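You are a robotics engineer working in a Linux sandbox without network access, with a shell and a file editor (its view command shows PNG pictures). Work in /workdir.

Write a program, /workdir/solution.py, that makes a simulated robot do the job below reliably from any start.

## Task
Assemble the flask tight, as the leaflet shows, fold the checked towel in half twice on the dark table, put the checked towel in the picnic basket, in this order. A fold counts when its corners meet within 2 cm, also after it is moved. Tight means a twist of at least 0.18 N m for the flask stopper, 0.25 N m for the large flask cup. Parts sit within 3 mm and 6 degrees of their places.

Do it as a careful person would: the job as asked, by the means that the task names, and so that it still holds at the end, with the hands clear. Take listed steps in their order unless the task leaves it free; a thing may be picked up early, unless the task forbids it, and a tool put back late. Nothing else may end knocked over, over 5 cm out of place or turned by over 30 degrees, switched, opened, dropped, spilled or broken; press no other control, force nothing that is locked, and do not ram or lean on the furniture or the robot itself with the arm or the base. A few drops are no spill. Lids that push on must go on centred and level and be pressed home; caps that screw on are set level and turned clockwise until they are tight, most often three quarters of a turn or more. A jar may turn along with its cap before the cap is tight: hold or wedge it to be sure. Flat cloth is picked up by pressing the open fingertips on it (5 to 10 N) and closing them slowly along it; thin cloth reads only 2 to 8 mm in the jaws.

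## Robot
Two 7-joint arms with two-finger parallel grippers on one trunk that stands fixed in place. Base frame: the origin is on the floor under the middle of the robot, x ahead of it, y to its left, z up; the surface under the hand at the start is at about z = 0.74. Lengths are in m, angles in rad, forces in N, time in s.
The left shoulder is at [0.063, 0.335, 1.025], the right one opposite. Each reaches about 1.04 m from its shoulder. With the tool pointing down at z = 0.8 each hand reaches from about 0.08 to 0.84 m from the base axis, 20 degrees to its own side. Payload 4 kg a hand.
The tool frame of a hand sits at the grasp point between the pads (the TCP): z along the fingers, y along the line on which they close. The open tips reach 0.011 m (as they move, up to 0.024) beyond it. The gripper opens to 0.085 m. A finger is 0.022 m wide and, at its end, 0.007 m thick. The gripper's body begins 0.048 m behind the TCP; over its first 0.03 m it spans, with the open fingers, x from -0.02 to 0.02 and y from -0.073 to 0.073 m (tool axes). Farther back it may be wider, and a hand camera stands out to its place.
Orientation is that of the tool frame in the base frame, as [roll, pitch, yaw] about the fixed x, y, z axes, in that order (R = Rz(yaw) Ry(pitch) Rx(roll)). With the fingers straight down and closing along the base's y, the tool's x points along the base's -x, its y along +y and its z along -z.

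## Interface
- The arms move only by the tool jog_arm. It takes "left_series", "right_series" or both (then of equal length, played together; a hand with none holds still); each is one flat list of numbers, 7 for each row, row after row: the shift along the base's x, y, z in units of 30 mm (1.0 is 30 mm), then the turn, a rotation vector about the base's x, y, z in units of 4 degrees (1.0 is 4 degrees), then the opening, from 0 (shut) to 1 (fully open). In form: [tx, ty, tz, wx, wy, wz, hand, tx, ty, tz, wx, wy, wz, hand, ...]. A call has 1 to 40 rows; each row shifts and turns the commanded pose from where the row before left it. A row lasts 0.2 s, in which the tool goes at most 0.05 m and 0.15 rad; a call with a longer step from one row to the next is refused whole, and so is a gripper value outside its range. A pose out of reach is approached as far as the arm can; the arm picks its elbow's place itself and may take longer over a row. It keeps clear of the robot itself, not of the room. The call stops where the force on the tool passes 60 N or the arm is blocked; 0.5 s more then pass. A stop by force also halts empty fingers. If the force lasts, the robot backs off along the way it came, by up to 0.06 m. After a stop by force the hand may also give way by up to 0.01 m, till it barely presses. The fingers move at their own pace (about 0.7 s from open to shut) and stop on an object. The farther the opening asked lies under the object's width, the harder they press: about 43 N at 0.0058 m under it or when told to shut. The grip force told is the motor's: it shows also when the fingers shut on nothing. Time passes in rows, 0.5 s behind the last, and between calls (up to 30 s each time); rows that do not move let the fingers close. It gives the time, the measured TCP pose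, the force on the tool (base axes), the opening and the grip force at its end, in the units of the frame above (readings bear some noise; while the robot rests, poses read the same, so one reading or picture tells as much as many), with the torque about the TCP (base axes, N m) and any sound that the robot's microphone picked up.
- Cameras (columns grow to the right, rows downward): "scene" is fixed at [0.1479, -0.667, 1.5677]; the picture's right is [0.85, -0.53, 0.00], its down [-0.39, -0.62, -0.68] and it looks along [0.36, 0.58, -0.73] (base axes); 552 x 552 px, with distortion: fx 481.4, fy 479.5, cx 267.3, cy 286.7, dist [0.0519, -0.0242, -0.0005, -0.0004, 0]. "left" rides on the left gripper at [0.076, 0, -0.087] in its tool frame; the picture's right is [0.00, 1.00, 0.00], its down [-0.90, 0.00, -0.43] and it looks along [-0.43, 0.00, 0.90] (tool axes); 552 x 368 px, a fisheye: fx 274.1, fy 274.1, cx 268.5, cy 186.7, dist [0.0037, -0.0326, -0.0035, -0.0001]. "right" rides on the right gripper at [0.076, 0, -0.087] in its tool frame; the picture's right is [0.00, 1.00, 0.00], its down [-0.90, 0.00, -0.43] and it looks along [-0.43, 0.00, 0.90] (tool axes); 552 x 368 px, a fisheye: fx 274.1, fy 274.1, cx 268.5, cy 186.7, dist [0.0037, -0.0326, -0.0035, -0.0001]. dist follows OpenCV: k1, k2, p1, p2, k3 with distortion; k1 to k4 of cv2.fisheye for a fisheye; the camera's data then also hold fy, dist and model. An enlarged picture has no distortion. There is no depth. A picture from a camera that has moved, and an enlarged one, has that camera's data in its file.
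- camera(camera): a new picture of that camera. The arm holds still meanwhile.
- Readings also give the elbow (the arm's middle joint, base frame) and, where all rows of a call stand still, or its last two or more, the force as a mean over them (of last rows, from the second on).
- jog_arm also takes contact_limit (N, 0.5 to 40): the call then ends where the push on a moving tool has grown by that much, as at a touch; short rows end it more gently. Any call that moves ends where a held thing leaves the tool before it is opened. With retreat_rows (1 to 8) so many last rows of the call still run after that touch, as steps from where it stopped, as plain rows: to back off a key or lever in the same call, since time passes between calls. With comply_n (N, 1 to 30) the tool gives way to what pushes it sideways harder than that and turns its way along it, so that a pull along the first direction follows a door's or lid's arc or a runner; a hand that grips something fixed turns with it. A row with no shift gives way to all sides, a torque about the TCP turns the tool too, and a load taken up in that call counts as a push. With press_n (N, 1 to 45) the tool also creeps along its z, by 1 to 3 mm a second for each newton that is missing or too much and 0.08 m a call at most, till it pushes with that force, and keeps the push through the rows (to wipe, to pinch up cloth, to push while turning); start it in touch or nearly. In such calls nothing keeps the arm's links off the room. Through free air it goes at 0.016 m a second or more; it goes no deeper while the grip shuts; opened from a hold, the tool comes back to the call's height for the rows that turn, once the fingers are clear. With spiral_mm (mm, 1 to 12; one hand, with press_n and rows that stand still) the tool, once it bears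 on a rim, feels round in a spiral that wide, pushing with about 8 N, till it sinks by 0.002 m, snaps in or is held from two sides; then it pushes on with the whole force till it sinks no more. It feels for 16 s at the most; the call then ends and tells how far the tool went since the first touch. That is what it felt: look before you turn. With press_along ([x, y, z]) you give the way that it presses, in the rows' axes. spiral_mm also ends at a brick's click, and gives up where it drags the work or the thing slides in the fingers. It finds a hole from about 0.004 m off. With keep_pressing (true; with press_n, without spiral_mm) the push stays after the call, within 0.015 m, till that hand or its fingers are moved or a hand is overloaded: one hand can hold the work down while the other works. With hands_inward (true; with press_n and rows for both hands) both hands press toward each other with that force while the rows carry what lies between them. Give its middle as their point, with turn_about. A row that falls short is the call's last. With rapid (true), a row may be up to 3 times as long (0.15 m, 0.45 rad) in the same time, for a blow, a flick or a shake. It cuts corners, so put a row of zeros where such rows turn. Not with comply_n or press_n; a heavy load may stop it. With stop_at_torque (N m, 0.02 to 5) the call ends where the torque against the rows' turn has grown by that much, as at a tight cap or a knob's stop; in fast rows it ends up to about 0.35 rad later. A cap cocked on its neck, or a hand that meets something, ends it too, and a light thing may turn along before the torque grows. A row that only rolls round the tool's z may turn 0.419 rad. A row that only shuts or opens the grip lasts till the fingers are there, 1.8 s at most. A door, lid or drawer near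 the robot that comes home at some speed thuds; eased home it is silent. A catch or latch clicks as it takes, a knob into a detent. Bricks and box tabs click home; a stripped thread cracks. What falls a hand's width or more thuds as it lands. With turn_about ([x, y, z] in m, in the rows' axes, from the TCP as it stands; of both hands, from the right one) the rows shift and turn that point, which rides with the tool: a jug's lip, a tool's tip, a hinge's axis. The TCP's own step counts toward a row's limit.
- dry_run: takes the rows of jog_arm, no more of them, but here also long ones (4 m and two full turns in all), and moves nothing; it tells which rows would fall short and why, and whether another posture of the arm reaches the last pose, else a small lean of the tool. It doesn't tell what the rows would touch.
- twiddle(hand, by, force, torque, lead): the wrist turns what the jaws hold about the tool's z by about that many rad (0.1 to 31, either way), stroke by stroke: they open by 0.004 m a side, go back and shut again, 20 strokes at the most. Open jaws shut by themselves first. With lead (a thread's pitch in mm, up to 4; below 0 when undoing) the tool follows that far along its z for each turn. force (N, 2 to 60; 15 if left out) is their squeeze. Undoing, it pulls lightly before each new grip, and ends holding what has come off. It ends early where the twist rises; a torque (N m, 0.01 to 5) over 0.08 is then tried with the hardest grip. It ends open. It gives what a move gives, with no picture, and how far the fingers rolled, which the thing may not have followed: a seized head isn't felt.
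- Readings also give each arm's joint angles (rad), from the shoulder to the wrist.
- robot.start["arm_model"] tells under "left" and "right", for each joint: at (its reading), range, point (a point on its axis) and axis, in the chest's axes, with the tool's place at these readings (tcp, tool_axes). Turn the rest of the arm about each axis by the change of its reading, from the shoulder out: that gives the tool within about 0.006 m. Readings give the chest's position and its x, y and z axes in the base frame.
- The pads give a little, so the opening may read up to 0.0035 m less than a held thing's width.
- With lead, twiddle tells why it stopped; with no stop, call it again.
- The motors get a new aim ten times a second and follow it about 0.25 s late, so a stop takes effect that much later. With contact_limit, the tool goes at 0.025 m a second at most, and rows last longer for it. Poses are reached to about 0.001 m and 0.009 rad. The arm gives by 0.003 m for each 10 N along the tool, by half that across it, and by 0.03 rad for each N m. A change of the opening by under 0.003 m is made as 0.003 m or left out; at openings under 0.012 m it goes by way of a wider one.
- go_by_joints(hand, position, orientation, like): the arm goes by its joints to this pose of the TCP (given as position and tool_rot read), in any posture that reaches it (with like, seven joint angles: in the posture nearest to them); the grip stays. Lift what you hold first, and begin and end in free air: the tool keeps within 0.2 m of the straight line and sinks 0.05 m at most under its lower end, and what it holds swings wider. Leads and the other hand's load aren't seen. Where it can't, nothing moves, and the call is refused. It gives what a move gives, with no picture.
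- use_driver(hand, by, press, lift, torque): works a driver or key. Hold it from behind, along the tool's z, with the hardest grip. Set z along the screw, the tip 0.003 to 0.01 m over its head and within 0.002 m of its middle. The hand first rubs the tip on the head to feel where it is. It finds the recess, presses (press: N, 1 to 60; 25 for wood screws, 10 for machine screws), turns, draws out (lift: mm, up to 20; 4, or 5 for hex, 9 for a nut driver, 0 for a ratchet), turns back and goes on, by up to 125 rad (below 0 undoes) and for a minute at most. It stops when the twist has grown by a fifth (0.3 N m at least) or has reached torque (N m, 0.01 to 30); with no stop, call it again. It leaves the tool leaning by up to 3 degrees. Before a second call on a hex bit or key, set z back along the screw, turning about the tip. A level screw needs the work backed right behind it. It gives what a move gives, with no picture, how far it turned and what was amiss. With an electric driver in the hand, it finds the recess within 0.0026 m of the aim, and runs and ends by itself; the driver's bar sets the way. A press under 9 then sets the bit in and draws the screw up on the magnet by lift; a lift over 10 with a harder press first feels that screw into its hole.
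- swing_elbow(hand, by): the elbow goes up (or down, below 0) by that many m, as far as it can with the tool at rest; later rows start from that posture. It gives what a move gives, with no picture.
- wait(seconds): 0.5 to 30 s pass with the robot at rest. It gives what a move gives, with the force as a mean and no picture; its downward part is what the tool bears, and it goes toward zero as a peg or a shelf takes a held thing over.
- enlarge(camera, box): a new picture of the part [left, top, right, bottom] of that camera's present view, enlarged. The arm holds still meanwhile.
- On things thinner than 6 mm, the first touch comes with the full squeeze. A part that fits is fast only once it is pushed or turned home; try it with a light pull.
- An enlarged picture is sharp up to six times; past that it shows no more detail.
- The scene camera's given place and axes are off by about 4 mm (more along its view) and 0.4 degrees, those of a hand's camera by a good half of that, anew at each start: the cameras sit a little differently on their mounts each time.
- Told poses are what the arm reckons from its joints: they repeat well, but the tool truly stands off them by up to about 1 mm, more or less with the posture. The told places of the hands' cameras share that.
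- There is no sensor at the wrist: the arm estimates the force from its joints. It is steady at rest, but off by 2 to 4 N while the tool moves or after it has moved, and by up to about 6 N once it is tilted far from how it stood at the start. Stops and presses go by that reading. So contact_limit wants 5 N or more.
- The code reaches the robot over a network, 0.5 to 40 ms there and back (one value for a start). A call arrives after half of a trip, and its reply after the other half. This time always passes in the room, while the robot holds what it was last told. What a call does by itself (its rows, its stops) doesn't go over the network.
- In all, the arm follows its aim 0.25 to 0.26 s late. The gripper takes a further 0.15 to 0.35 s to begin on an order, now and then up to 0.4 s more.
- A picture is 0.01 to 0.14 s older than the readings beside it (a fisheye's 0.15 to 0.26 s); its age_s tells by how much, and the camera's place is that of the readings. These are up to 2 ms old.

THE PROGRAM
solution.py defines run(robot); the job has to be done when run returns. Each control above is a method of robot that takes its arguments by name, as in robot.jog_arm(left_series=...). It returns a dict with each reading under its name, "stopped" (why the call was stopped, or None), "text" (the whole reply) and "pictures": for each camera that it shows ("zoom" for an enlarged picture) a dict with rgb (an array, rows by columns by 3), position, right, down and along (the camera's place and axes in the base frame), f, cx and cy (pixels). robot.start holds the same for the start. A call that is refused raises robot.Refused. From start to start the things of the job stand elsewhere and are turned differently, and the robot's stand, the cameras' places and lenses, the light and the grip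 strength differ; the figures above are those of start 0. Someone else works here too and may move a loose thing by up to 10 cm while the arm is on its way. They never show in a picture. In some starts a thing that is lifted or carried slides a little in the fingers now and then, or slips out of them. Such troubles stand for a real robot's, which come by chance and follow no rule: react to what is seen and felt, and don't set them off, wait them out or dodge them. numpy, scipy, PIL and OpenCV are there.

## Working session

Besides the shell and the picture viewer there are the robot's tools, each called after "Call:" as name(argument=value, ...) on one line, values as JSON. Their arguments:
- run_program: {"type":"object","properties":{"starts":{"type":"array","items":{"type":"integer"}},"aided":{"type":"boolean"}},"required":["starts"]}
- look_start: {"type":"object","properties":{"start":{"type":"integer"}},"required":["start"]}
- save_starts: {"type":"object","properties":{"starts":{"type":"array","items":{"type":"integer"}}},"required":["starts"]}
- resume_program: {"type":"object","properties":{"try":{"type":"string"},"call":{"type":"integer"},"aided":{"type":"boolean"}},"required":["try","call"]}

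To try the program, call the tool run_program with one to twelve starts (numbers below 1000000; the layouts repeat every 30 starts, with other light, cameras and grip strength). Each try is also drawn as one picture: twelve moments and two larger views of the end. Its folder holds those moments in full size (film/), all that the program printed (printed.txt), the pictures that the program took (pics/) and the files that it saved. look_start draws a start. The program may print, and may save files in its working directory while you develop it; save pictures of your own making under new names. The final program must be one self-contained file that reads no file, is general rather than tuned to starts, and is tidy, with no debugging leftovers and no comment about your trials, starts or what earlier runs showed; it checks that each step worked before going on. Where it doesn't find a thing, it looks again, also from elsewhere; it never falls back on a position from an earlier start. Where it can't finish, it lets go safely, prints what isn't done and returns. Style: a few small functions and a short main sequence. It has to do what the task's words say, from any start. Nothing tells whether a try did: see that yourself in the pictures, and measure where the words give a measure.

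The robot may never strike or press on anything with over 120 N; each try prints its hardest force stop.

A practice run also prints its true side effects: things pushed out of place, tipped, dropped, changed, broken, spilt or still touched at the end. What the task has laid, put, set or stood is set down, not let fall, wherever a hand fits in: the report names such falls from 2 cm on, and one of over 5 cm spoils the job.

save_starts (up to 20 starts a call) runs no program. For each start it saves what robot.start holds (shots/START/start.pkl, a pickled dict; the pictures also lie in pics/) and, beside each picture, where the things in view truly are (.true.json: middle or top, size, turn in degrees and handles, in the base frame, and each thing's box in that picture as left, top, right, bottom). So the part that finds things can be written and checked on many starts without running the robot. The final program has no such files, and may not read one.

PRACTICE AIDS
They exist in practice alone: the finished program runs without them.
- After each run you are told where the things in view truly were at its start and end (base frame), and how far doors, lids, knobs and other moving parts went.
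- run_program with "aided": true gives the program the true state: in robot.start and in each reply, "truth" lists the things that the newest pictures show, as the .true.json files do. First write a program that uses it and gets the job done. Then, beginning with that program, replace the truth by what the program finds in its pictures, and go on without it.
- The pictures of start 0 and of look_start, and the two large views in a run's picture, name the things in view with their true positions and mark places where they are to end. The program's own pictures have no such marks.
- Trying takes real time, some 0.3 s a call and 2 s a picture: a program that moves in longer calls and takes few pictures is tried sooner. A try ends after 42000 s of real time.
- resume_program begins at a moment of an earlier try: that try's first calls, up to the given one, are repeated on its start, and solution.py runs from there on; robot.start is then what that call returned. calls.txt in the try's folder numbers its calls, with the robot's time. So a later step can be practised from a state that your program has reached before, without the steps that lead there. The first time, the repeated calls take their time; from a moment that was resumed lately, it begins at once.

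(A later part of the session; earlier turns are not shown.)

```bash
cd /workdir; cat src/b_see.py src/c_table.py
```

```text
def in_view(camera, points):
    """Which points a hand camera sees past its open fingers."""
    column, row = np.moveaxis(project(camera, points), -1, 0)
    u, v = (column - camera["cx"]) / camera["f"], (row - camera["cy"]) / camera["f"]
    return (np.hypot(u, v) < 0.93) & (row > 1) & (v < 0.5) & ((v < 0.11) | (np.abs(u) < 0.26))


def tones(rgb, wood):
    """Log lightness, redness and blueness, each against the table's colour."""
    red, green, blue = np.moveaxis(np.log((rgb + 4.0) / (wood + 4.0)), -1, 0)
    return np.stack([green, red - green, blue - green], -1).astype(np.float32)


def wood_colour(camera):
    """The table's colour in this picture."""
    pixels = camera["rgb"][::3, ::3].reshape(-1, 3).astype(float) + 1
    red, green, blue = pixels.T
    brown = (red > 1.25 * green) & (red < 1.65 * green) & (green > 1.2 * blue) & (green < 1.7 * blue) & (red > 45)
    return np.median(pixels[brown] if brown.sum() > 200 else pixels, axis=0)


def blend(views, points, feature=lambda image: image):
    """The tones (or a feature of them) at a 2-d array of points, mostly from the pictures that look steeply on them."""
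    total, weight = 0, 1e-9
    for view in views:
        rays = view["position"] - points
        share = (in_view(view, points) * (rays[..., 2] / length(rays)) ** 4)[..., None]
        total += share * feature(tones(sample(view, points), wood_colour(view)))
        weight += share
    return total / weight


def edginess(image):
    """The log strength of the clearest edge near each cell."""
    image = cv2.GaussianBlur(image * np.float32([0.6, 1.5, 1]), (0, 0), 1)
    edges = length(np.concatenate(np.gradient(image, axis=(0, 1)), -1))
    return np.log(cv2.dilate(edges, disc(2)) + 0.005)[..., None]


def annulus(inner, outer, pitch):
    """A filter that takes the mean between two radii."""
    steps = np.arange(-round(outer / pitch) - 1, round(outer / pitch) + 2) * pitch
    radius = np.hypot(*np.meshgrid(steps, steps))
    weights = np.clip(np.minimum(radius - inner, outer - radius) / pitch + 0.5, 0, 1)
    return (weights / weights.sum()).astype(np.float32)


def disc(radius):
    return cv2.getStructuringElement(cv2.MORPH_ELLIPSE, (2 * radius + 1, 2 * radius + 1))


class Grid:
    """Square cells over a stretch of the table; the first index runs along x."""

    def __init__(self, low, high, pitch):
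        self.low, self.pitch = np.array(low, float), pitch
        self.xy = np.stack(np.meshgrid(*(np.arange(a, b, pitch) for a, b in zip(low, high)), indexing="ij"), -1)
        self.shape = self.xy.shape[:2]

    def level(self, height):
        return np.dstack([self.xy, np.full(self.shape, TABLE + height)])

    def places(self, cells):
        """Where these cells lie, given in OpenCV's order."""
        return self.low + cells.reshape(-1, 2)[:, ::-1] * self.pitch

    def lookup(self, values, xy):
        index = np.moveaxis((np.asarray(xy)[..., :2] - self.low) / self.pitch, -1, 0)
        return ndimage.map_coordinates(values, index.reshape(2, -1), order=1, mode="nearest").reshape(index.shape[1:])


def hull(mask):
    """The filled convex hull of a mask."""
    filled = np.zeros(mask.shape, np.uint8)
    if mask.any():
        cv2.fillConvexPoly(filled, cv2.convexHull(cv2.findNonZero(mask.astype(np.uint8))), 1)
    return filled > 0


def blobs(mask):
    """The connected pieces of a mask, largest first."""
    labels, count = ndimage.label(mask)
    sizes = np.bincount(labels.ravel())[1:]
    return [labels == index + 1 for index in np.argsort(-sizes)[:20]] if count else []


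def morph(mask, operation, radius):
    return cv2.morphologyEx(mask.astype(np.uint8), operation, disc(radius)) > 0


def peaks(grid, score, least, count):
    """The places of the highest separate peaks of a score."""
    cells = np.argwhere((score == ndimage.maximum_filter(score, round(0.04 / grid.pitch))) & (score > least))
    cells = sorted(map(tuple, cells), key=lambda cell: -score[cell])[:count]
    V["scores"] = [score[cell] for cell in cells]
    return [grid.xy[cell] for cell in cells]


# ---------------------------------------------------------------- the flask's parts

# Sizes in m. radius: of the outline; waist: where the pads take it, so far (hold) under its top;
# hole, rim: radii of the top face; tone: that face's colour, as tones() gives it; clear: the least contrast of its rims;
# seat: height of the part's foot in the finished flask; thread: how far it screws down to that.
Part = namedtuple("Part", "name radius waist hold hole rim height tone clear seat thread")
FLASK = Part("tea flask", 0.0303, 0.0234, 0.028, 0.0148, 0.0176, 0.162, (0.55, -0.32, 0.29), 0.5, 0.000, 0)
SLEEVE = Part("cork sleeve", 0.0303, 0.0303, 0.008, 0.0273, 0.0303, 0.060, (0.25, -0.04, -0.05), 0.25, 0.030, 0)
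BAND = Part("grip band", 0.0303, 0.0303, 0.010, 0.0273, 0.0303, 0.018, (0.42, -0.08, -0.65), 0.3, 0.090, 0)
RING = Part("shoulder ring", 0.0282, 0.0282, 0.008, 0.0239, 0.0282, 0.010, (0.15, 0.20, -0.12), 0.3, 0.130, 0)
INFUSER = Part("leaf infuser", 0.0173, 0.0173, 0.005, 0.0109, 0.0173, 0.050, (0.70, -0.31, 0.31), 0.45, 0.120, 0)
SEAL = Part("stopper seal", 0.0174, 0.0174, 0.007, 0.0079, 0.0174, 0.012, (-0.30, 0.65, 0.23), 0.4, 0.167, 0)
STOPPER = Part("flask stopper", 0.0174, 0.0174, 0.011, 0, 0.0172, 0.023, (-0.15, -0.28, 0.29), 0.4, 0.170, 0.006)
SMALL_CUP = Part("small flask cup", 0.0222, 0.0222, 0.020, 0, 0.0219, 0.048, (0.95, -0.32, 0.28), 0.7, 0.150, 0)
LARGE_CUP = Part("large flask cup", 0.0270, 0.0270, 0.020, 0, 0.0267, 0.062, (0.20, -0.65, 0.14), 0.15, 0.140, 0.0045)
PARTS = (SLEEVE, BAND, RING, INFUSER, SEAL, STOPPER, SMALL_CUP, LARGE_CUP)
TWISTS = {STOPPER.name: 0.3, LARGE_CUP.name: 0.4}       # N m; well over what counts as tight
LEAD = 0.003                                # pitch of both threads
TONE_WEIGHTS = np.array([0.4, 1.5, 1.0], np.float32)

# A part that has fallen over. hue: the redness and blueness of its side; light: the range of its lightness;
# profile: (radius, height) from the foot up; grip: the (radius, height) where it is taken;
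# tilts: the angles from upright at which it may have come to rest.
Shape = namedtuple("Shape", "hue light profile grip tilts")
LYING, UPSIDE_DOWN = np.pi / 2, np.pi
SHAPES = {
    FLASK.name: Shape((-0.33, 0.14), (-3, 3), ((0.03, 0), (0.0267, 0.04), (0.0267, 0.13), (0.018, 0.162)),
                      (0.0267, 0.09), (LYING,)),
    SLEEVE.name: Shape((-0.02, -0.15), (-0.8, 3), ((0.0303, 0), (0.0303, 0.06)), (0.0303, 0.03), (LYING,)),
    BAND.name: Shape((-0.06, -0.7), (-0.8, 3), ((0.0303, 0), (0.0303, 0.018)), (0.0303, 0.009), (LYING,)),
    RING.name: Shape((0.22, -0.18), (-0.8, 3), ((0.0282, 0), (0.0282, 0.01)), (0.0282, 0.005), (LYING,)),
    INFUSER.name: Shape((-0.27, 0.23), (-3, 3), ((0.014, 0), (0.014, 0.042), (0.0173, 0.042), (0.0173, 0.05)),
                        (0.0173, 0.044), (LYING - 0.1, UPSIDE_DOWN)),
    SEAL.name: Shape((0.6, 0.2), (-3, 0.3), ((0.0095, 0), (0.0095, 0.005), (0.0174, 0.005), (0.0174, 0.012)),
                     (0.0174, 0.007), (LYING, UPSIDE_DOWN)),
    STOPPER.name: Shape((-0.25, 0.24), (-3, -0.1), ((0.007, 0), (0.007, 0.007), (0.0174, 0.007), (0.0174, 0.023)),
                        (0.0174, 0.015), (0.6, LYING, UPSIDE_DOWN)),
    SMALL_CUP.name: Shape((-0.27, 0.22), (-0.3, 3), ((0.0222, 0), (0.0222, 0.048)), (0.0222, 0.024), (LYING, UPSIDE_DOWN)),
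    LARGE_CUP.name: Shape((-0.6, 0.06), (-3, 3), ((0.027, 0), (0.027, 0.062)), (0.027, 0.031), (LYING, UPSIDE_DOWN))}


def rims_of(part):
    return [radius for radius in (part.hole, part.rim) if radius]


def stray(image, part):
    """How far these tones lie from that of the part's top."""
    return length((image - np.float32(part.tone)) * TONE_WEIGHTS)


def likeness(part, image, pitch):
    """For each cell of a level view in tones, how much it looks like the middle of the part's top."""
    def mean(values, inner, outer):
        return cv2.filter2D(values, -1, annulus(inner, outer, pitch))

    radius = 0.022 if part is FLASK else part.rim
    inner = part.hole + 0.0007 if part.hole else -1
    face = mean(image, inner, radius - 0.0007)
    contrast = [length(face - mean(image, radius + 0.002, radius + 0.006))]
    if part.hole:
        contrast.append(length(face - mean(image, part.hole - 0.005, part.hole - 0.001)))
    contrast = np.minimum(np.mean(contrast, 0), 2 * np.min(contrast, 0)).clip(0, 0.6 if part.hole else 0.3)
    return contrast - 2 * mean(stray(image, part), inner, radius - 0.0007)


def candidates(part, views, on_table):
    """The likeliest places of an upright part in these hand pictures, best first."""
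    grid = Grid((0.2, -0.8), (0.95, 0.85), 0.002)
    total, weight = np.zeros(grid.shape), np.zeros(grid.shape)
    points = grid.level(part.height)
    for view in views:
        row, column = ((view["position"][:2] - grid.low) / grid.pitch).astype(int)
        window = np.s_[max(row - 140, 0):row + 140, max(column - 130, 0):max(column + 130, 1)]
        seen = cv2.erode(in_view(view, points[window]).astype(np.uint8), disc(int(part.radius / grid.pitch)),
                         borderValue=0)
        rays = view["position"] - points[window]
        share = seen * (rays[..., 2] / length(rays)) ** 6
        total[window] += share * likeness(part, tones(sample(view, points[window]), wood_colour(view)), grid.pitch)
        weight[window] += share
    return peaks(grid, np.where((weight > 0.05) & on_table(grid.xy), total / (weight + 1e-9), -9), -0.6, 3)


def hue_share(image, shape):
    """From 0 for the table to 1 where these tones are those of the part's side."""
    ratio = (image[..., 1] + 1j * image[..., 2]) / complex(*shape.hue)
    lit = (shape.light[0] < image[..., 0]) & (image[..., 0] < shape.light[1])
    return np.float32(lit * np.clip(2.2 * (ratio.real - 0.48), 0, 1) * np.clip(3 - 4.5 * np.abs(np.angle(ratio)), 0, 1))


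def extent(part):
    """How far a part reaches from its middle."""
    return np.hypot(part.radius, part.height / 2)


def fallen_candidates(part, views, on_table):
    """The likeliest places of a part that may lie any way up, best first."""
    grid, blur = Grid((0.2, -0.8), (0.95, 0.85), 0.003), extent(part) / 0.006
    share = hue_share(blend(views, grid.level(part.radius)), SHAPES[part.name])
    score = ndimage.gaussian_filter(share, blur) - ndimage.gaussian_filter(share, 2 * blur)
    return peaks(grid, score * on_table(grid.xy), 0.06, 3)


def grip_height(shape, tilt):
    """How high above the table a part's grip lies when it rests at this tilt."""
    return max(radius * np.sin(tilt) - (height - shape.grip[1]) * np.cos(tilt) for radius, height in shape.profile)


def silhouette(lens, grid, shape, grip, tilt, toward):
    """The cells of the table that a part hides from the lens, with its grip at this point and tilted that way."""
    axes = Rotation.from_euler("ZY", [toward, tilt]).as_matrix()
    rays = np.array([grip + (radius * SPOKES + (height - shape.grip[1]) * UP) @ axes.T - lens
                     for radius, height in shape.profile])
    circles = ((lens + rays * (TABLE - lens[2]) / rays[..., 2:])[..., 1::-1] - grid.low[::-1]) / grid.pitch
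    mask = np.zeros(grid.shape, np.uint8)
    for pair in zip(circles, circles[1:]):
        cv2.fillConvexPoly(mask, cv2.convexHull(np.int32(16 * np.vstack(pair))), 1, shift=4)
    return mask > 0


def fit_silhouette(camera, wood, part, xy):
    """(merit, xy of the grip, tilt, toward) for the resting pose near xy that best explains a close-up."""
    shape, lens, play_cells = SHAPES[part.name], camera["position"], 30
    grid = Grid(xy - 1.3 * extent(part) - 0.035, xy + 1.3 * extent(part) + 0.035, 0.0007)
    share = hue_share(tones(sample(camera, grid.level(0), cv2.blur(camera["rgb"], (3, 3))), wood), shape)
    fits = []
    for tilt in shape.tilts:
        height = grip_height(shape, tilt)
        for toward in np.arange(1 if tilt == UPSIDE_DOWN else 48) * np.pi / 24:
            grip = xy + (shape.grip[1] - shape.profile[-1][1] / 2) * np.sin(tilt) * heading(toward)
            mask = silhouette(lens, grid, shape, at(grip, height), tilt, toward)[(slice(play_cells, -play_cells),) * 2]
            inner, outer = mask & ~morph(mask, cv2.MORPH_ERODE, 4), morph(mask, cv2.MORPH_DILATE, 4) & ~mask
            response = cv2.matchTemplate(share, np.float32(inner / inner.sum() - outer / outer.sum()), cv2.TM_CCORR)
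            shift = (np.array(cv2.minMaxLoc(response)[3][::-1]) - play_cells) * grid.pitch
            fits.append((response.max(), grip + shift * (1 - height / (lens[2] - TABLE)), tilt, toward))
    V["fits"] = [(round(max(f[0] for f in fits if f[2] == t), 2), round(t, 1)) for t in shape.tilts]
    return max(fits, key=lambda fit: fit[0])


# ---------------------------------------------------------------- the table

# tilt: from upright, or None if that is not known; toward: the bearing to which a tilted thing's top points
Thing = namedtuple("Thing", "xy part tilt toward", defaults=(0, 0))
BASKET = (0.29, 0.205, 0.055)               # its length, width and height


def front_edge(views, about, ys):
    """Where the table's near edge runs, given roughly that and the ys of its bare cells."""
    grid = Grid((about - 0.03, np.percentile(ys, 20)), (about + 0.03, np.percentile(ys, 80)), 0.002)
    woodiness = np.median(blend(views, grid.level(0)) @ [1, 3, 0], 1)
    return grid.xy[np.argmax(np.gradient(ndimage.gaussian_filter1d(woodiness, 1))), 0, 0]


class Table:
    """What stands where: the top's edges, leaflets, low clutter, and loose things as upright cylinders."""

    def __init__(self, views):
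        self.grid = grid = Grid((0.1, -1.1), (1.05, 0.95), 0.005)
        points, x = grid.level(0), grid.xy[..., 0]
        seen = np.array([in_view(view, points) for view in views])
        light, red, blue = np.moveaxis([tones(sample(view, points), wood_colour(view)) for view in views], -1, 0)
        wood = seen & (np.abs(light + 0.05) < 0.45) & (np.abs(red + 0.04) < 0.11) & (np.abs(blue - 0.04) < 0.12)
        grey = seen & (red < -0.17) & (blue > 0.12)
        self.bare = morph(wood.sum(0) > 0.25 * seen.sum(0), cv2.MORPH_OPEN, 1)
        top = blobs(morph(self.bare, cv2.MORPH_OPEN, 3))[0]
        self.front, self.back = front_edge(views, np.percentile(x[top], 0.2), grid.xy[top][:, 1]), np.percentile(x[top], 99.8)
        self.top = hull(blobs(morph(self.bare, cv2.MORPH_OPEN, 1))[0])
        paper = (grey.sum(0) > 0.5 * seen.sum(0)) & ~self.bare & (x > self.front) & (x < self.back - 0.01)
        self.tall = np.zeros(grid.shape, bool)
        for sheet in blobs(morph(morph(paper, cv2.MORPH_CLOSE, 1), cv2.MORPH_OPEN, 3)):
            if sheet.sum() > 150 and x[sheet].max() > self.back - 0.1 and x[sheet].min() > self.front + 0.15:
                self.tall |= hull(sheet)
        self.to_tall, self.things = self.distances(self.tall), {}
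        self.parts = {part.name: part for part in (FLASK, *PARTS)}
        edges = blend(views, Grid(grid.low, grid.xy[-1, -1] + 0.001, grid.pitch / 2).level(0.005), edginess)[::2, ::2, 0]
        busy = (edges > np.median(edges[top]) + 0.9) & (x > self.front + 0.015) & (x < self.back - 0.025)
        self.set_clutter(morph(ndimage.binary_fill_holes(busy), cv2.MORPH_ERODE, 1))

    def distances(self, mask):
        return ndimage.distance_transform_edt(~mask) * self.grid.pitch

    def set_clutter(self, mask):
        self.clutter, self.to_clutter = mask, self.distances(mask | self.tall)

    def wipe(self, xy, radius):
        """Strike a loose thing's own traces from the clutter."""
        away = length(self.grid.xy - xy)
        labels, _ = ndimage.label(self.clutter)
        for label in set(labels[away < radius]) - {0}:
            trace = labels == label
            self.set_clutter(self.clutter & ~(trace if away[trace].max() < radius + 0.06 else away < radius + 0.025))

    def holds(self, xy):
        """Whether a thing could stand at these places."""
        return ((self.grid.lookup(1.0 * self.top, xy) > 0.5) & (xy[..., 0] > self.front + 0.01) & (xy[..., 0] < self.back - 0.01)
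                & (self.grid.lookup(self.to_tall, xy) > 0.01))

    def apart(self, xy, but=()):
        """How far these places lie from the nearest loose thing's middle."""
        return np.min([np.ones(np.shape(xy)[:-1])] + [length(xy - thing.xy) for name, thing in self.things.items()
                                                      if name not in but], 0)

    def room(self, centres, radii, but=(), slack=0):
        """The least gap between these balls and everything that stands on the table, give or take the slack."""
        xy, height = centres[..., :2], centres[..., 2] - TABLE
        foot = xy - np.multiply.outer(height.clip(0, 0.29), [0.24, 0])        # leaflets lean back
        sides = [(self.grid.lookup(self.to_tall, foot), 0.29), (self.back + 0.03 - xy[..., 0], 9),
                 (self.grid.lookup(self.to_clutter, xy) - slack, 0.075)]
        sides += [(length(xy - thing.xy) - thing.part.radius - slack, thing.part.height)
                  for name, thing in self.things.items() if name not in but]
        gaps = [np.hypot(np.maximum(across, 0), np.maximum(height - top, 0)) for across, top in sides]
        return (np.min(gaps, 0) - radii).min(-1)

    def spots(self, name, near, apart):
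        """Free places for a loose thing, best first: so far from the others, and near this place."""
        xy = self.grid.xy[::3, ::3].reshape(-1, 2)
        xy = xy[(xy[:, 0] > self.front + 0.07) & (xy[:, 0] < self.back - 0.05) & self.holds(xy - [0, 0.1])
                & (self.grid.lookup(self.to_clutter, xy) > 0.055)]
        gap = self.apart(xy, [name])
        order = np.argsort(0.1 * length(xy - near) - np.minimum(gap, apart))
        return xy[order][gap[order] > 0.07]


def hand_balls(position, attitude, width, load=None):
    """Balls that cover the hand and its load."""
    pad = width / 2
    paired = [(0, pad + 0.004, 0.008, 0.012), (0, pad + 0.012, -0.018, 0.015), (0, 0.052, -0.058, 0.022),
              (0.076, 0.02, -0.1, 0.03)]
    balls = paired + [(x, -y, z, radius) for x, y, z, radius in paired]
    balls = np.array(balls + [(0, 0, -z, 0.045) for z in (0.1, 0.15, 0.2, 0.25, 0.31)])
    centres, radii = position + balls[:, :3] @ tool_axes(attitude).T, balls[:, 3]
    if load:
        radius = load.part.radius
        centres, radii = np.vstack([centres, position - UP * (load.hang - radius / 2)]), np.append(radii, radius)
    return centres, radii


def hand_room(table, poses, width, load=None, but=(), slack=0):
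    return min(table.room(*hand_balls(*pose, width, load), but, slack) for pose in poses)


def draw_in(arm, position, attitude):
    """The place nearest to this one, at its height, that the arm reaches in this attitude."""
    outward = np.append(heading(bearing(position - 0.31 * tool_axes(attitude)[:, 2] - arm.shoulder)), 0)
    for shift in sorted(np.arange(-0.3, 0.15, 0.01), key=abs):
        if arm.reaches(position + shift * outward, attitude, 0.008):
            return position + shift * outward
    return position


def travel(arm, table, position, attitude, pause=0):
    """Go up, across and down to a pose, clear of everything on the way; a load is kept as low as that allows."""
    def clear_height(place, held):
        def merit(height):
            pose = draw_in(arm, at(place, height), held), held
            return min(hand_room(table, [pose], arm.width, arm.load, slack=0.05 if arm.load else 0.1), 0.02)

        return max(np.arange(floor, max(floor + 0.01, 0.5), 0.02), key=lambda height: merit(height) - 0.001 * height)

    ends = arm.aim[2] - TABLE, position[2] - TABLE
    floor = max(min(ends), 0.05 + arm.load.hang) if arm.load else max(ends)
    across = [(arm.aim, arm.attitude)] + arm.line([*position[:2], arm.aim[2]], attitude, 0.035)
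    heights = ndimage.maximum_filter1d([clear_height(*pose) for pose in across], 3 if arm.load else 999)
    route = [(draw_in(arm, at(place, height), held), held) for (place, held), height in zip(across, heights)]
    poses = []
    for pose in route + [(position, attitude)]:
        poses += arm.line(*pose, step=0.036 if arm.load else 0.045, start=poses[-1] if poses else None)
    if not play({arm: poses + poses[-1:] * pause}):
        raise Mishap(f"the {arm.side} arm was stopped on its way")


def best_attitude(arm, table, poses_of, width, pitches=(0,), but=(), yaws=np.arange(-3.6, 3.6, 0.15)):
    """(room, attitude) in which the arm reaches all positions of poses_of(attitude) with the most room."""
    choices = []
    for pitch in pitches:
        for yaw in yaws:
            attitude = np.array([yaw, pitch, 0])
            poses = [(position, attitude) for position in poses_of(attitude)]
            if all(arm.reaches(*pose) for pose in poses):
                room = hand_room(table, poses, width, but=but)
                twist = abs(yaw - bearing(poses[0][0] - arm.shoulder))
                choices.append((min(room, 0.025) - 0.002 * twist - 0.03 * abs(pitch), room, attitude))
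    return max(choices, key=lambda choice: choice[0])[1:] if choices else (-1, None)


def rest_pose(arm):
    return np.array([0.42, 1.45 * arm.shoulder[1], 1.12]), np.array([0, 0.1, 0])


def elbow_astray(arm):
    return abs(arm.read("joint angles")[2]) > 0.3


def rest(arm, table):
    """Park the arm high up on its own side, with its elbow up."""
    if length(arm.aim - rest_pose(arm)[0]) > 0.001:
        travel(arm, table, *rest_pose(arm))
    if elbow_astray(arm):
        arm.swing(*rest_pose(arm))


def get_ready(arms):
    """Bring both arms from any start to their resting places."""
    play({arm: arm.line([0.42, arm.aim[1], 1.15]) for arm in arms})
    for arm in arms:
        arm.swing(*rest_pose(arm))


def survey(arms):
    """Hand pictures of the whole table, in three rows."""
    views = []
    for x, pitch, order in [(0.64, 0.5, 1), (0.5, 0.35, -1), (0.43, -0.15, 1)]:
        for sideways in [(0.6, -0.2), (0.4, -0.4), (0.2, -0.6), (0.0, -0.75)][::order]:
            paths = {arm: arm.line([x, y, 1.08], (0, pitch, 0)) for arm, y in zip(arms, sideways)}
            play({arm: poses + poses[-1:] * 3 for arm, poses in paths.items()})
            views += [arm.picture() for arm in arms]
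    for index, arm in enumerate(arms):
        arm.wood = np.median([wood_colour(view) for view in views[index::2]], 0)
    return views


def find_basket(views):
    """The middle of the wicker basket and the bearing of its long side, or None."""
    grid = Grid((0.15, -1.15), (0.95, 0.15), 0.003)
    yellow = -blend(views, grid.level(BASKET[2]))[..., 1:].sum(-1)
    pieces = blobs(morph(cv2.GaussianBlur(yellow, (0, 0), 1.5) > 0.12, cv2.MORPH_OPEN, 8))
    if not pieces:
        return None

    def walls(pose, outset):
        ahead, left = heading(pose[2]), heading(pose[2] + np.pi / 2)
        corners = [pose[:2] + a * (BASKET[0] / 2 + outset) * ahead + b * (BASKET[1] / 2 + outset) * left
                   for a, b in ((1, 1), (1, -1), (-1, -1), (-1, 1), (1, 1))]
        return grid.lookup(yellow, np.linspace(corners[:-1], corners[1:], 40)[3:-3]).mean(0)

    def contrast(pose):
        return walls(pose, -0.005) - walls(pose, 0.005)

    box = grid.places(cv2.boxPoints(cv2.minAreaRect(cv2.findNonZero(pieces[0].astype(np.uint8)))))
    long = max(box[1] - box[0], box[2] - box[1], key=length)
    rough = np.append(box.mean(0), bearing(long * np.sign(long[0])))
    pose = optimize.minimize(lambda pose: -contrast(pose).sum(), rough, method="Nelder-Mead", options={
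        "initial_simplex": rough + np.vstack([np.zeros(3), np.diag([0.005, 0.005, 0.03])])}).x
    log("basket", rough, pose, contrast(pose))
    return (pose[:2], pose[2]) if np.sort(contrast(pose))[1] > 0.05 else None
```

```bash
cd /workdir; cat src/d_flask.py
```

```text
# ---------------------------------------------------------------- finding and carrying parts

Load = namedtuple("Load", "part hang")      # hang: the TCP's height above the part's foot
LEANS = (0, 0.2, 0.35, 0.5, 0.65)           # pitches that take a hand beyond its upright reach


def lens_over(point, attitude, distance=0.187):
    """Where the TCP stands when the hand camera is straight above this point."""
    return point + distance * UP - tool_axes(attitude) @ LENS


def measure(arm, thing):
    """The thing, placed exactly by its top face as seen from above; None if it doesn't stand upright about there."""
    part, top = thing.part, at(thing.xy, thing.part.height)
    picture = arm.close_up(top, part.rim + 0.016)
    centre, contrast = fit_rims(picture, top, rims_of(part), 0.009)
    face = sample(picture, (centre + max((part.hole + part.rim) / 2, part.rim - 0.003) * SPOKES)[None])
    unlike = np.percentile(stray(tones(face, arm.wood), part), 80)
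    plain = np.arange(max(part.hole + 0.0014, 0.004), part.rim - 0.0014, 0.0002)
    rings = rim_contrast(picture, centre, plain).max() if len(plain) > 10 else 0
    log("measure", part.name, part.height, (centre - top)[:2], "c", contrast / len(rims_of(part)), "u", unlike, "r", rings, "true", miss(arm, part.name, centre))
    if contrast < part.clear * len(rims_of(part)) or unlike > 0.65 or rings > 0.36 and thing.tilt != 0:
        return None
    return Thing((centre - arm.axes @ arm.lens_error)[:2], part)


def examine(arm, thing):
    """How a thing that was dropped stands or lies, as seen from above; None if it isn't about there."""
    picture = arm.close_up(at(thing.xy, thing.part.radius), extent(thing.part) + 0.03)
    merit, xy, tilt, toward = fit_silhouette(picture, arm.wood, thing.part, thing.xy)
    log("examine", thing.part.name, merit, xy, tilt, toward, V["fits"], tru(arm, thing.part.name))
    fallen = Thing(xy - (arm.axes @ arm.lens_error)[:2], thing.part, tilt, toward) if merit > 0.27 else None
    return measure(arm, fallen if fallen and tilt == UPSIDE_DOWN else thing) or fallen


def look_around(arm, table, thing, wide):
    """Likely places of a thing, from new pictures near where it was or over a wide stretch of the table."""
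    views, name = [], thing.part.name
    for x in (table.front + 0.14, table.back - 0.14) if wide else thing.xy[:1]:
        for sideways in (-0.3, -0.1, 0.1, 0.3) if wide else (-0.09, 0, 0.09):
            target = at((x, thing.xy[1] + sideways), 0)
            attitude = np.array([bearing(target - arm.shoulder) / 2, 0.2, 0])
            travel(arm, table, draw_in(arm, lens_over(target, attitude, 0.44), attitude), attitude, pause=3)
            views.append(arm.picture())

    def free(xy):
        return table.holds(xy) & (table.apart(xy, [name]) > 0.03) & (length(xy - thing.xy) < (0.6 if wide else 0.2))

    upright = candidates(thing.part, views, free)
    if thing.tilt == 0:
        return upright
    fallen = fallen_candidates(thing.part, views, free)
    return fallen[:1] + upright[:1] + fallen[1:] + upright[1:]


def locate(arm, table, name):
    """Look straight down on a thing and note how it stands; search for it if it isn't there."""
    last = table.things[name]
    for search in (None, "near", "wide", "wide"):
        for xy in look_around(arm, table, last, search == "wide") if search else [last.xy] * (last.tilt == 0):
            table.things[name] = guess = last._replace(xy=xy)
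            top = at(xy, last.part.height)
            room, attitude = best_attitude(arm, table, lambda pose: [lens_over(top, pose)], arm.width, LEANS)
            if room > 0:
                travel(arm, table, lens_over(top, attitude), attitude, pause=3)
                thing = measure(arm, guess) if last.tilt == 0 else examine(arm, guess)
                if thing:
                    table.things[name] = thing
                    return thing
        table.things[name] = last = last._replace(tilt=None) if search == "wide" else last
    raise Failure(f"the {name} is nowhere to be seen")


def grasp_point(thing, attitude):
    """Where the TCP stands to hold a thing by its top."""
    part = thing.part
    tips = at(thing.xy, max(part.height - part.hold, 0.002 + 0.011 * np.sin(attitude[1])))
    return tips - tip_reach(2 * part.waist) * tool_axes(attitude)[:, 2]


def open_width(part):
    return min(2 * part.waist + 0.022, JAWS)


def grasp_attitude(arm, table, thing, pitch=0, **choice):
    """The best attitude with this pitch in which the arm can take or leave a thing, or None."""
    def poses_of(attitude):
        return [grasp_point(thing, attitude) + lift * UP for lift in (0, 0.05)]

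    room, attitude = best_attitude(arm, table, poses_of, open_width(thing.part), [pitch], [thing.part.name], **choice)
    return attitude if room > 0.003 else None


def holds(arm):
    return abs(arm.opening - 2 * arm.load.part.waist) < 0.004


def pick(arm, table, thing, attitude):
    """Take hold of a thing that was just located."""
    name, grasp = thing.part.name, grasp_point(thing, attitude)
    arm.width = open_width(thing.part)
    travel(arm, table, grasp + (thing.part.hold + 0.012) * UP, attitude)
    if not arm.go(grasp + 0.001 * UP, contact_limit=9):
        raise Mishap(f"the fingers met something beside the {name}")
    arm.settle(grasp, attitude)
    arm.grip(0)
    arm.load = Load(thing.part, grasp[2] - TABLE)
    del table.things[name]
    show(arm, "picked " + name)
    if not holds(arm):
        raise Mishap(f"the fingers missed the {name}")


def let_go(arm):
    """Open the fingers and draw them up off the load."""
    part, arm.load = arm.load.part, None
    arm.grip(min(2 * part.waist + 0.016, JAWS))
    arm.go(arm.aim + (part.hold + 0.01) * UP)


def lower(arm, table, xy, attitude):
    """Carry the load to this place and lower it till it touches the table."""
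    stand = grasp_point(Thing(xy, arm.load.part), attitude)
    travel(arm, table, stand + 0.025 * UP, attitude)
    arm.go(stand - 0.003 * UP, contact_limit=6)


def put_down(arm, table, spots):
    """Stand the load on the first of these places that the arm can get to."""
    part = arm.load.part
    for xy in spots:
        attitude = grasp_attitude(arm, table, Thing(xy, part), arm.attitude[1])
        if attitude is not None:
            lower(arm, table, xy, attitude)
            table.things[part.name] = Thing(xy, part)
            return let_go(arm)
    raise Failure(f"there is no room for the {part.name}")


def turning_place(arm, table, name, pitches):
    """A free place, and a yaw with which the hand can swing through these pitches there."""
    for xy in table.spots(name, arm.aim[:2], 0.14)[::3]:
        for yaw in bearing(xy - arm.shoulder[:2]) + np.array([1.6, -1.6, 1.9, -1.9, 1.3, -1.3, 2.2, -2.2, 1, -1]):
            poses = [(at(xy, height), np.array([yaw, pitch, 0]))
                     for pitch in np.linspace(min(pitches), max(pitches), 5) for height in (0.025, 0.2)]
            if (all(arm.reaches(*pose) and arm.posture(*pose)[5] > 0.3 and abs(arm.posture(*pose)[6]) < 2.6 for pose in poses)
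                    and hand_room(table, poses, JAWS) > 0.005):
                return xy, yaw
    raise Failure(f"there is no room to turn the {name} upright")


def pad_point(height, pitch, width):
    """The point between the pads (tool axes) that takes a thing at this height; for a low one, their lower corner."""
    inset = min(0.011, (height - 0.002) / (np.cos(pitch) + abs(np.sin(pitch))))
    return np.array([np.clip(-pitch / 0.3, -1, 1) * (0.011 - inset), 0, tip_reach(width) - inset])


def tip_up(arm, shape, xy, tilt, pitches):
    """Take the part between the fingers anew at the first pitch, lift it, and set it down at the second."""
    width, height = 2 * shape.grip[0], grip_height(shape, tilt)
    first, second = (np.array([arm.attitude[0], pitch, 0]) for pitch in pitches)
    arm.grip(width + 0.008)
    play({arm: [(at(xy, height) - tool_axes(attitude) @ pad_point(height, attitude[1], width), attitude)
                for attitude in np.linspace(arm.attitude, first, 16)[1:]]})
    arm.grip(0)
    show(arm, "regripped")
    rested = at(xy, grip_height(shape, tilt - np.ptp(pitches))) - tool_axes(second) @ pad_point(height, first[1], width)
    above = at(rested, np.hypot(*shape.grip) + 0.035)
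    if not holds(arm) or not (arm.go(above, step=0.02) and arm.go(above, second)):
        raise Mishap(f"the {arm.load.part.name} got away")
    arm.go(rested - 0.003 * UP, contact_limit=7)
    show(arm, "tipped")


def stand_up(arm, table, thing):
    """Carry a fallen part to a roomy place and turn it upright there, in one or two strokes."""
    part, shape, tilt = thing.part, SHAPES[thing.part.name], thing.tilt
    top = part.height if tilt == UPSIDE_DOWN else grip_height(shape, tilt) + part.radius
    lump = part._replace(radius=max(part.radius, part.height / 2), waist=shape.grip[0], height=top,
                         hold=top - grip_height(shape, tilt) + 0.011)
    turns = [tilt] if tilt < UPSIDE_DOWN else [2.0] if part is SEAL else [LYING, LYING]
    step = 0.15 if tilt == UPSIDE_DOWN else 2 * np.pi if part.name == FLASK.name else np.pi
    attitude = grasp_attitude(arm, table, Thing(thing.xy, lump), yaws=thing.toward + np.arange(-2 * np.pi, 5, step))
    if attitude is None:
        raise Failure(f"the {part.name} lies where the hand cannot take it")
    forward = tilt == UPSIDE_DOWN or np.cos(attitude[0] - thing.toward) > 0
    pitches = turns[0] * np.array([-0.35, 0.65] if forward else [0.65, -0.35])
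    pick(arm, table, Thing(thing.xy, lump), attitude)
    xy, yaw = turning_place(arm, table, part.name, pitches)
    lower(arm, table, xy, np.array([yaw, 0, 0]))
    for done in range(len(turns)):
        tip_up(arm, shape, xy, tilt - sum(turns[:done]), pitches)
    arm.load, table.things[part.name] = None, Thing(xy, part, None)
    arm.grip(open_width(lump))
    arm.go(arm.aim - 0.06 * arm.axes[:, 2])
    arm.go(at(arm.aim, max(part.height + 0.05, 0.15)))
    arm.go(attitude=[yaw, 0, 0])


def find(arm, other, table, name):
    """Locate a thing with this arm, and get it upright if it has fallen over."""
    rest(other, table)
    for _ in range(5):
        if elbow_astray(arm) and not arm.load:
            rest(arm, table)
        thing = locate(arm, table, name)
        if thing.tilt == 0:
            return thing
        if arm.load:
            raise Mishap(f"the {name} has fallen over")
        nearer, farther = sorted((arm, other), key=lambda arm: length(thing.xy - arm.shoulder[:2]))
        rest(farther, table)
        stand_up(nearer, table, thing)
        rest(other, table)
    raise Failure(f"the {name} would not stand")


def move(arms, table, name, spots):
    """Carry a thing to the first of these places that one of the arms can bring it to."""
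    arms = sorted(arms, key=lambda arm: length(table.things[name].xy - arm.shoulder[:2]))
    thing = find(*arms, table, name)
    grasps = [(arm, grasp_attitude(arm, table, thing, pitch)) for pitch in LEANS for arm in arms]
    for xy in spots:
        for arm, attitude in grasps:
            if attitude is not None and grasp_attitude(arm, table, Thing(xy, thing.part), attitude[1]) is not None:
                if arm is not arms[0] and length(find(*arms[::-1], table, name).xy - thing.xy) > 0.008:
                    raise Mishap(f"the {name} was shifted")
                pick(arm, table, table.things[name], attitude)
                return put_down(arm, table, [xy])
    raise Failure(f"neither hand can move the {name}")


def recover(arms, table):
    """After a mishap: stand a held part on the table, or note where one was lost."""
    for arm in arms:
        if arm.load:
            part = arm.load.part
            if holds(arm):
                put_down(arm, table, table.spots(part.name, arm.aim[:2], 0.11))
            else:
                table.things[part.name] = Thing(arm.position[:2], part)
                let_go(arm)
            table.things[part.name] = Thing(table.things[part.name].xy, table.parts[part.name], None)


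def persist(arms, table, step, *arguments):
    """Do a step, starting it anew after each mishap."""
    for _ in range(6):
        try:
            recover(arms, table)
            return step(arms, table, *arguments)
        except Mishap as mishap:
            print(f"{mishap}; trying again")
            log("MISHAP", mishap); show(arms[0], "mishap"); show(arms[1], "mishap")
    raise Failure(f"{step.__name__} kept going wrong")


# ---------------------------------------------------------------- assembling the flask

def workable(arms, table, xy, margin=0.0):
    """Whether the first arm can build on a flask here while the second holds it from the side."""
    builder, holder = (length(xy - arm.shoulder[:2]) for arm in arms)
    return np.min([builder - 0.355, 0.605 - builder, holder - 0.725, 0.975 - holder,
                   table.grid.lookup(table.to_tall, xy) - 0.145, xy[..., 0] - table.front - 0.04], 0) > margin


def work_spots(arms, table):
    spots = table.spots(FLASK.name, table.things[FLASK.name].xy, 0.12)
    return spots[workable(arms, table, spots, 0.007)]


def share_roles(arms, table):
    """(builder, holder): the arm that can take more of the parts builds."""
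    def merit(pair):
        within = sum(grasp_attitude(pair[0], table, table.things[part.name]) is not None for part in PARTS)
        return len(work_spots(pair, table)) > 0, within

    return max((arms, arms[::-1]), key=merit)


def calibrate(arms, table):
    """Find the builder's camera's sideways error by looking at the flask from three sides."""
    arm, flask = arms[0], find(*arms, table, FLASK.name)
    top, equations, sightings = at(flask.xy, FLASK.height), [], []
    for turn in (-1.4, 0, 1.4):
        attitude = np.array([bearing(top - arm.shoulder) + turn, 0, 0])
        travel(arm, table, lens_over(top, attitude), attitude, pause=3)
        sightings.append(measure(arm, flask))
        equations.append(np.hstack([np.eye(2), arm.axes[:2, :2]]))
    if not all(sightings):
        raise Mishap("the flask went out of sight")
    solution, residue = np.linalg.lstsq(np.vstack(equations), np.hstack([seen.xy for seen in sightings]), rcond=None)[:2]
    log("calibrate", solution, np.sqrt(residue))
    if residue[0] > 0.001 ** 2:
        raise Mishap("the sightings of the flask disagree")
    arm.lens_error += np.append(solution[2:], 0)


def set_up(arms, table, apart):
    """Stand the flask where both arms can work on it, unless it is there and so far from the loose parts."""
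    xy = table.things[FLASK.name].xy
    if table.things[FLASK.name].tilt != 0 or not workable(arms, table, xy) or table.apart(xy, [FLASK.name]) < apart:
        move(arms, table, FLASK.name, work_spots(arms, table))


def in_hand(arm):
    """The edges on the load's top as the hand camera sees them, on a grid that is fixed in the hand."""
    part, hang = arm.load
    arm.go(pause=1)
    top = arm.position + arm.axes[:, 2] * (hang - part.height)
    cells = Grid([-part.rim - 0.008] * 2, [part.rim + 0.008] * 2, 0.0003).xy
    view = np.sqrt(sample(arm.close_up(top, part.rim + 0.012), top + cells @ arm.axes[:, :2].T))
    edges = np.sqrt(length(np.concatenate(np.gradient(cv2.GaussianBlur(view, (0, 0), 1.5), axis=(0, 1)), -1)))
    return edges, length(cells)


def slip(part, before, after):
    """How far the load's top has shifted between two sights of it in the hand."""
    (first, radius), (second, _), inner = before, after, (slice(20, -20),) * 2
    rims = np.min([np.abs(radius - rim) for rim in rims_of(part)], 0) < 0.005
    match = cv2.matchTemplate(second, np.float32((first - first[rims].mean()) * rims)[inner], cv2.TM_CCORR)
    log("slip", np.subtract(cv2.minMaxLoc(match)[3], 20) * 0.3)
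    return 0.0003 * length(np.subtract(cv2.minMaxLoc(match)[3], 20))


def take(arms, table, part):
    """The builder takes a part with its fingers upright, once it stands where that can be done."""
    builder = arms[0]
    if grasp_attitude(builder, table, table.things[part.name]) is None:
        spots = table.spots(part.name, table.things[FLASK.name].xy, 0.12)
        move(arms, table, part.name, (xy for xy in spots if grasp_attitude(builder, table, Thing(xy, part)) is not None))
    thing = find(*arms, table, part.name)
    attitude = grasp_attitude(builder, table, thing)
    if attitude is None:
        raise Mishap(f"the {part.name} got out of reach")
    pick(builder, table, thing, attitude)


def lower_onto(arm, xy, depth):
    """Lower the TCP over the flask, feeling for the way in if need be; True if it bears at that height."""
    for spiral in (0, 3):
        if spiral:
            arm.go(pause=2, press_n=8, spiral_mm=spiral)
            show(arm, "spiral")
            xy = arm.position[:2]
        touched = not arm.go(at(xy, depth - 0.012), pause=1, contact_limit=7)
        log("over seat", arm.position[2] - TABLE - depth, touched)
        if arm.position[2] - TABLE < depth + 0.003:
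            return touched
    return False


def hold_flask(holder, table, xy):
    """Take the flask by its sleeve from the side and press it to the table; returns the way back."""
    def approach(turn):
        attitude = np.array([bearing(xy - holder.shoulder[:2]) + turn, 1.35, 0])
        back = -np.append(heading(attitude[0]), 0)
        return [(at(xy, height) + out * back, attitude) for out, height in ((0.2, 0.37), (0.1, 0.115), (0, 0.092))]

    ways = [way for way in map(approach, (0, 0.15, -0.15, 0.3, -0.3)) if all(holder.reaches(*pose) for pose in way)]
    ways.sort(key=lambda way: -min(hand_room(table, way, JAWS, but=[FLASK.name]), 0.015))
    holder.grip(JAWS)
    way = next((way for way in ways if holder.swing(*way[0])), None)
    if way is None:
        raise Mishap("the second hand cannot reach the flask")
    holder.go(*way[1])
    holder.settle(*way[2])
    holder.grip(0)
    holder.go(pause=3, press_n=16, press_along=[0, 0, -1], keep_pressing=True)
    show(holder, "holding")
    return way[::-1]


def release_flask(holder, way):
    holder.go(holder.position + 0.0003 * UP)
    holder.grip(JAWS)
    for pose in way[1:]:
        holder.go(*pose)
    holder.swing(*rest_pose(holder))


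def tighten(arm, part):
    """Screw the held part down its whole thread; True once a further stroke meets the full twist at its start."""
    turned = 0
    for _ in range(4):
        reply = arm.call("twiddle", hand=arm.side, by=20, force=20, torque=TWISTS[part.name], lead=1000 * LEAD)
        arm.resync()
        arm.width = arm.opening
        turned += reply["fingers rolled"]
        show(arm, "twiddle"); log("   ", tru(arm, part.name))
        if "twist at the wrist rose" in reply["text"] and reply["fingers rolled"] < 1:
            return turned > 0.7 * 2 * np.pi * part.thread / LEAD
    return False


def mount(arms, table, part):
    """Take a part and seat it on the flask."""
    builder, holder = arms
    set_up(arms, table, 0.06)
    take(arms, table, part)
    hang, gripped = builder.load.hang, in_hand(builder)
    xy, flask = find(*arms, table, FLASK.name)[:2]
    if not workable(arms, table, xy):
        raise Mishap("the flask was shifted")
    if slip(part, gripped, in_hand(builder)) > 0.0015 or not holds(builder):
        raise Mishap(f"the {part.name} slid in the fingers")
    attitude = np.array([bearing(xy - builder.shoulder[:2]), 0, 0])
    travel(builder, table, at(xy, flask.height + hang + 0.025), attitude)
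    builder.settle(at(xy, flask.height + hang + 0.01), attitude)
    if not lower_onto(builder, xy, max(part.seat + part.thread + hang, flask.height - PALM)):
        builder.go(at(builder.aim, flask.height + hang + 0.02))
        raise Mishap(f"the {part.name} did not go on")
    if part is not SLEEVE:
        builder.go(pause=3, press_n=10)
    tight = True
    if part.thread:
        way = hold_flask(holder, table, builder.position[:2])
        tight = tighten(builder, part)
    let_go(builder)
    builder.go(at(builder.aim, max(flask.height, part.seat + part.height) + 0.04))
    if part.thread:
        release_flask(holder, way)
    if not tight:
        raise Failure(f"the {part.name} did not get tight")
    if part.seat + part.height > flask.height:
        table.parts[FLASK.name] = part._replace(name=FLASK.name, radius=FLASK.radius, height=part.seat + part.height)
        table.things[FLASK.name] = Thing(builder.position[:2], table.parts[FLASK.name])


def assemble(arms, table, views):
    """Build the flask up from its parts, in the leaflet's order."""
    for part in (FLASK, *PARTS):
        places = candidates(part, views, lambda xy: table.holds(xy) & (table.apart(xy) > 0.035))
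        table.things[part.name] = Thing(places[0] if places else np.array([table.front + 0.2, 0.2]), part)
        log("first", part.name, np.round(V["scores"], 2), miss(arms[0], part.name, table.things[part.name].xy, True))
        table.wipe(table.things[part.name].xy, part.radius)
    arms = share_roles(arms, table)
    log("builder", arms[0].side)
    persist(arms, table, set_up, 0.1)
    persist(arms, table, calibrate)
    for part in PARTS:
        persist(arms, table, mount, part)
        log("mounted", part.name, arms[0].readings["clock"])
    persist(arms, table, lambda arms, table: find(*arms, table, FLASK.name))
```

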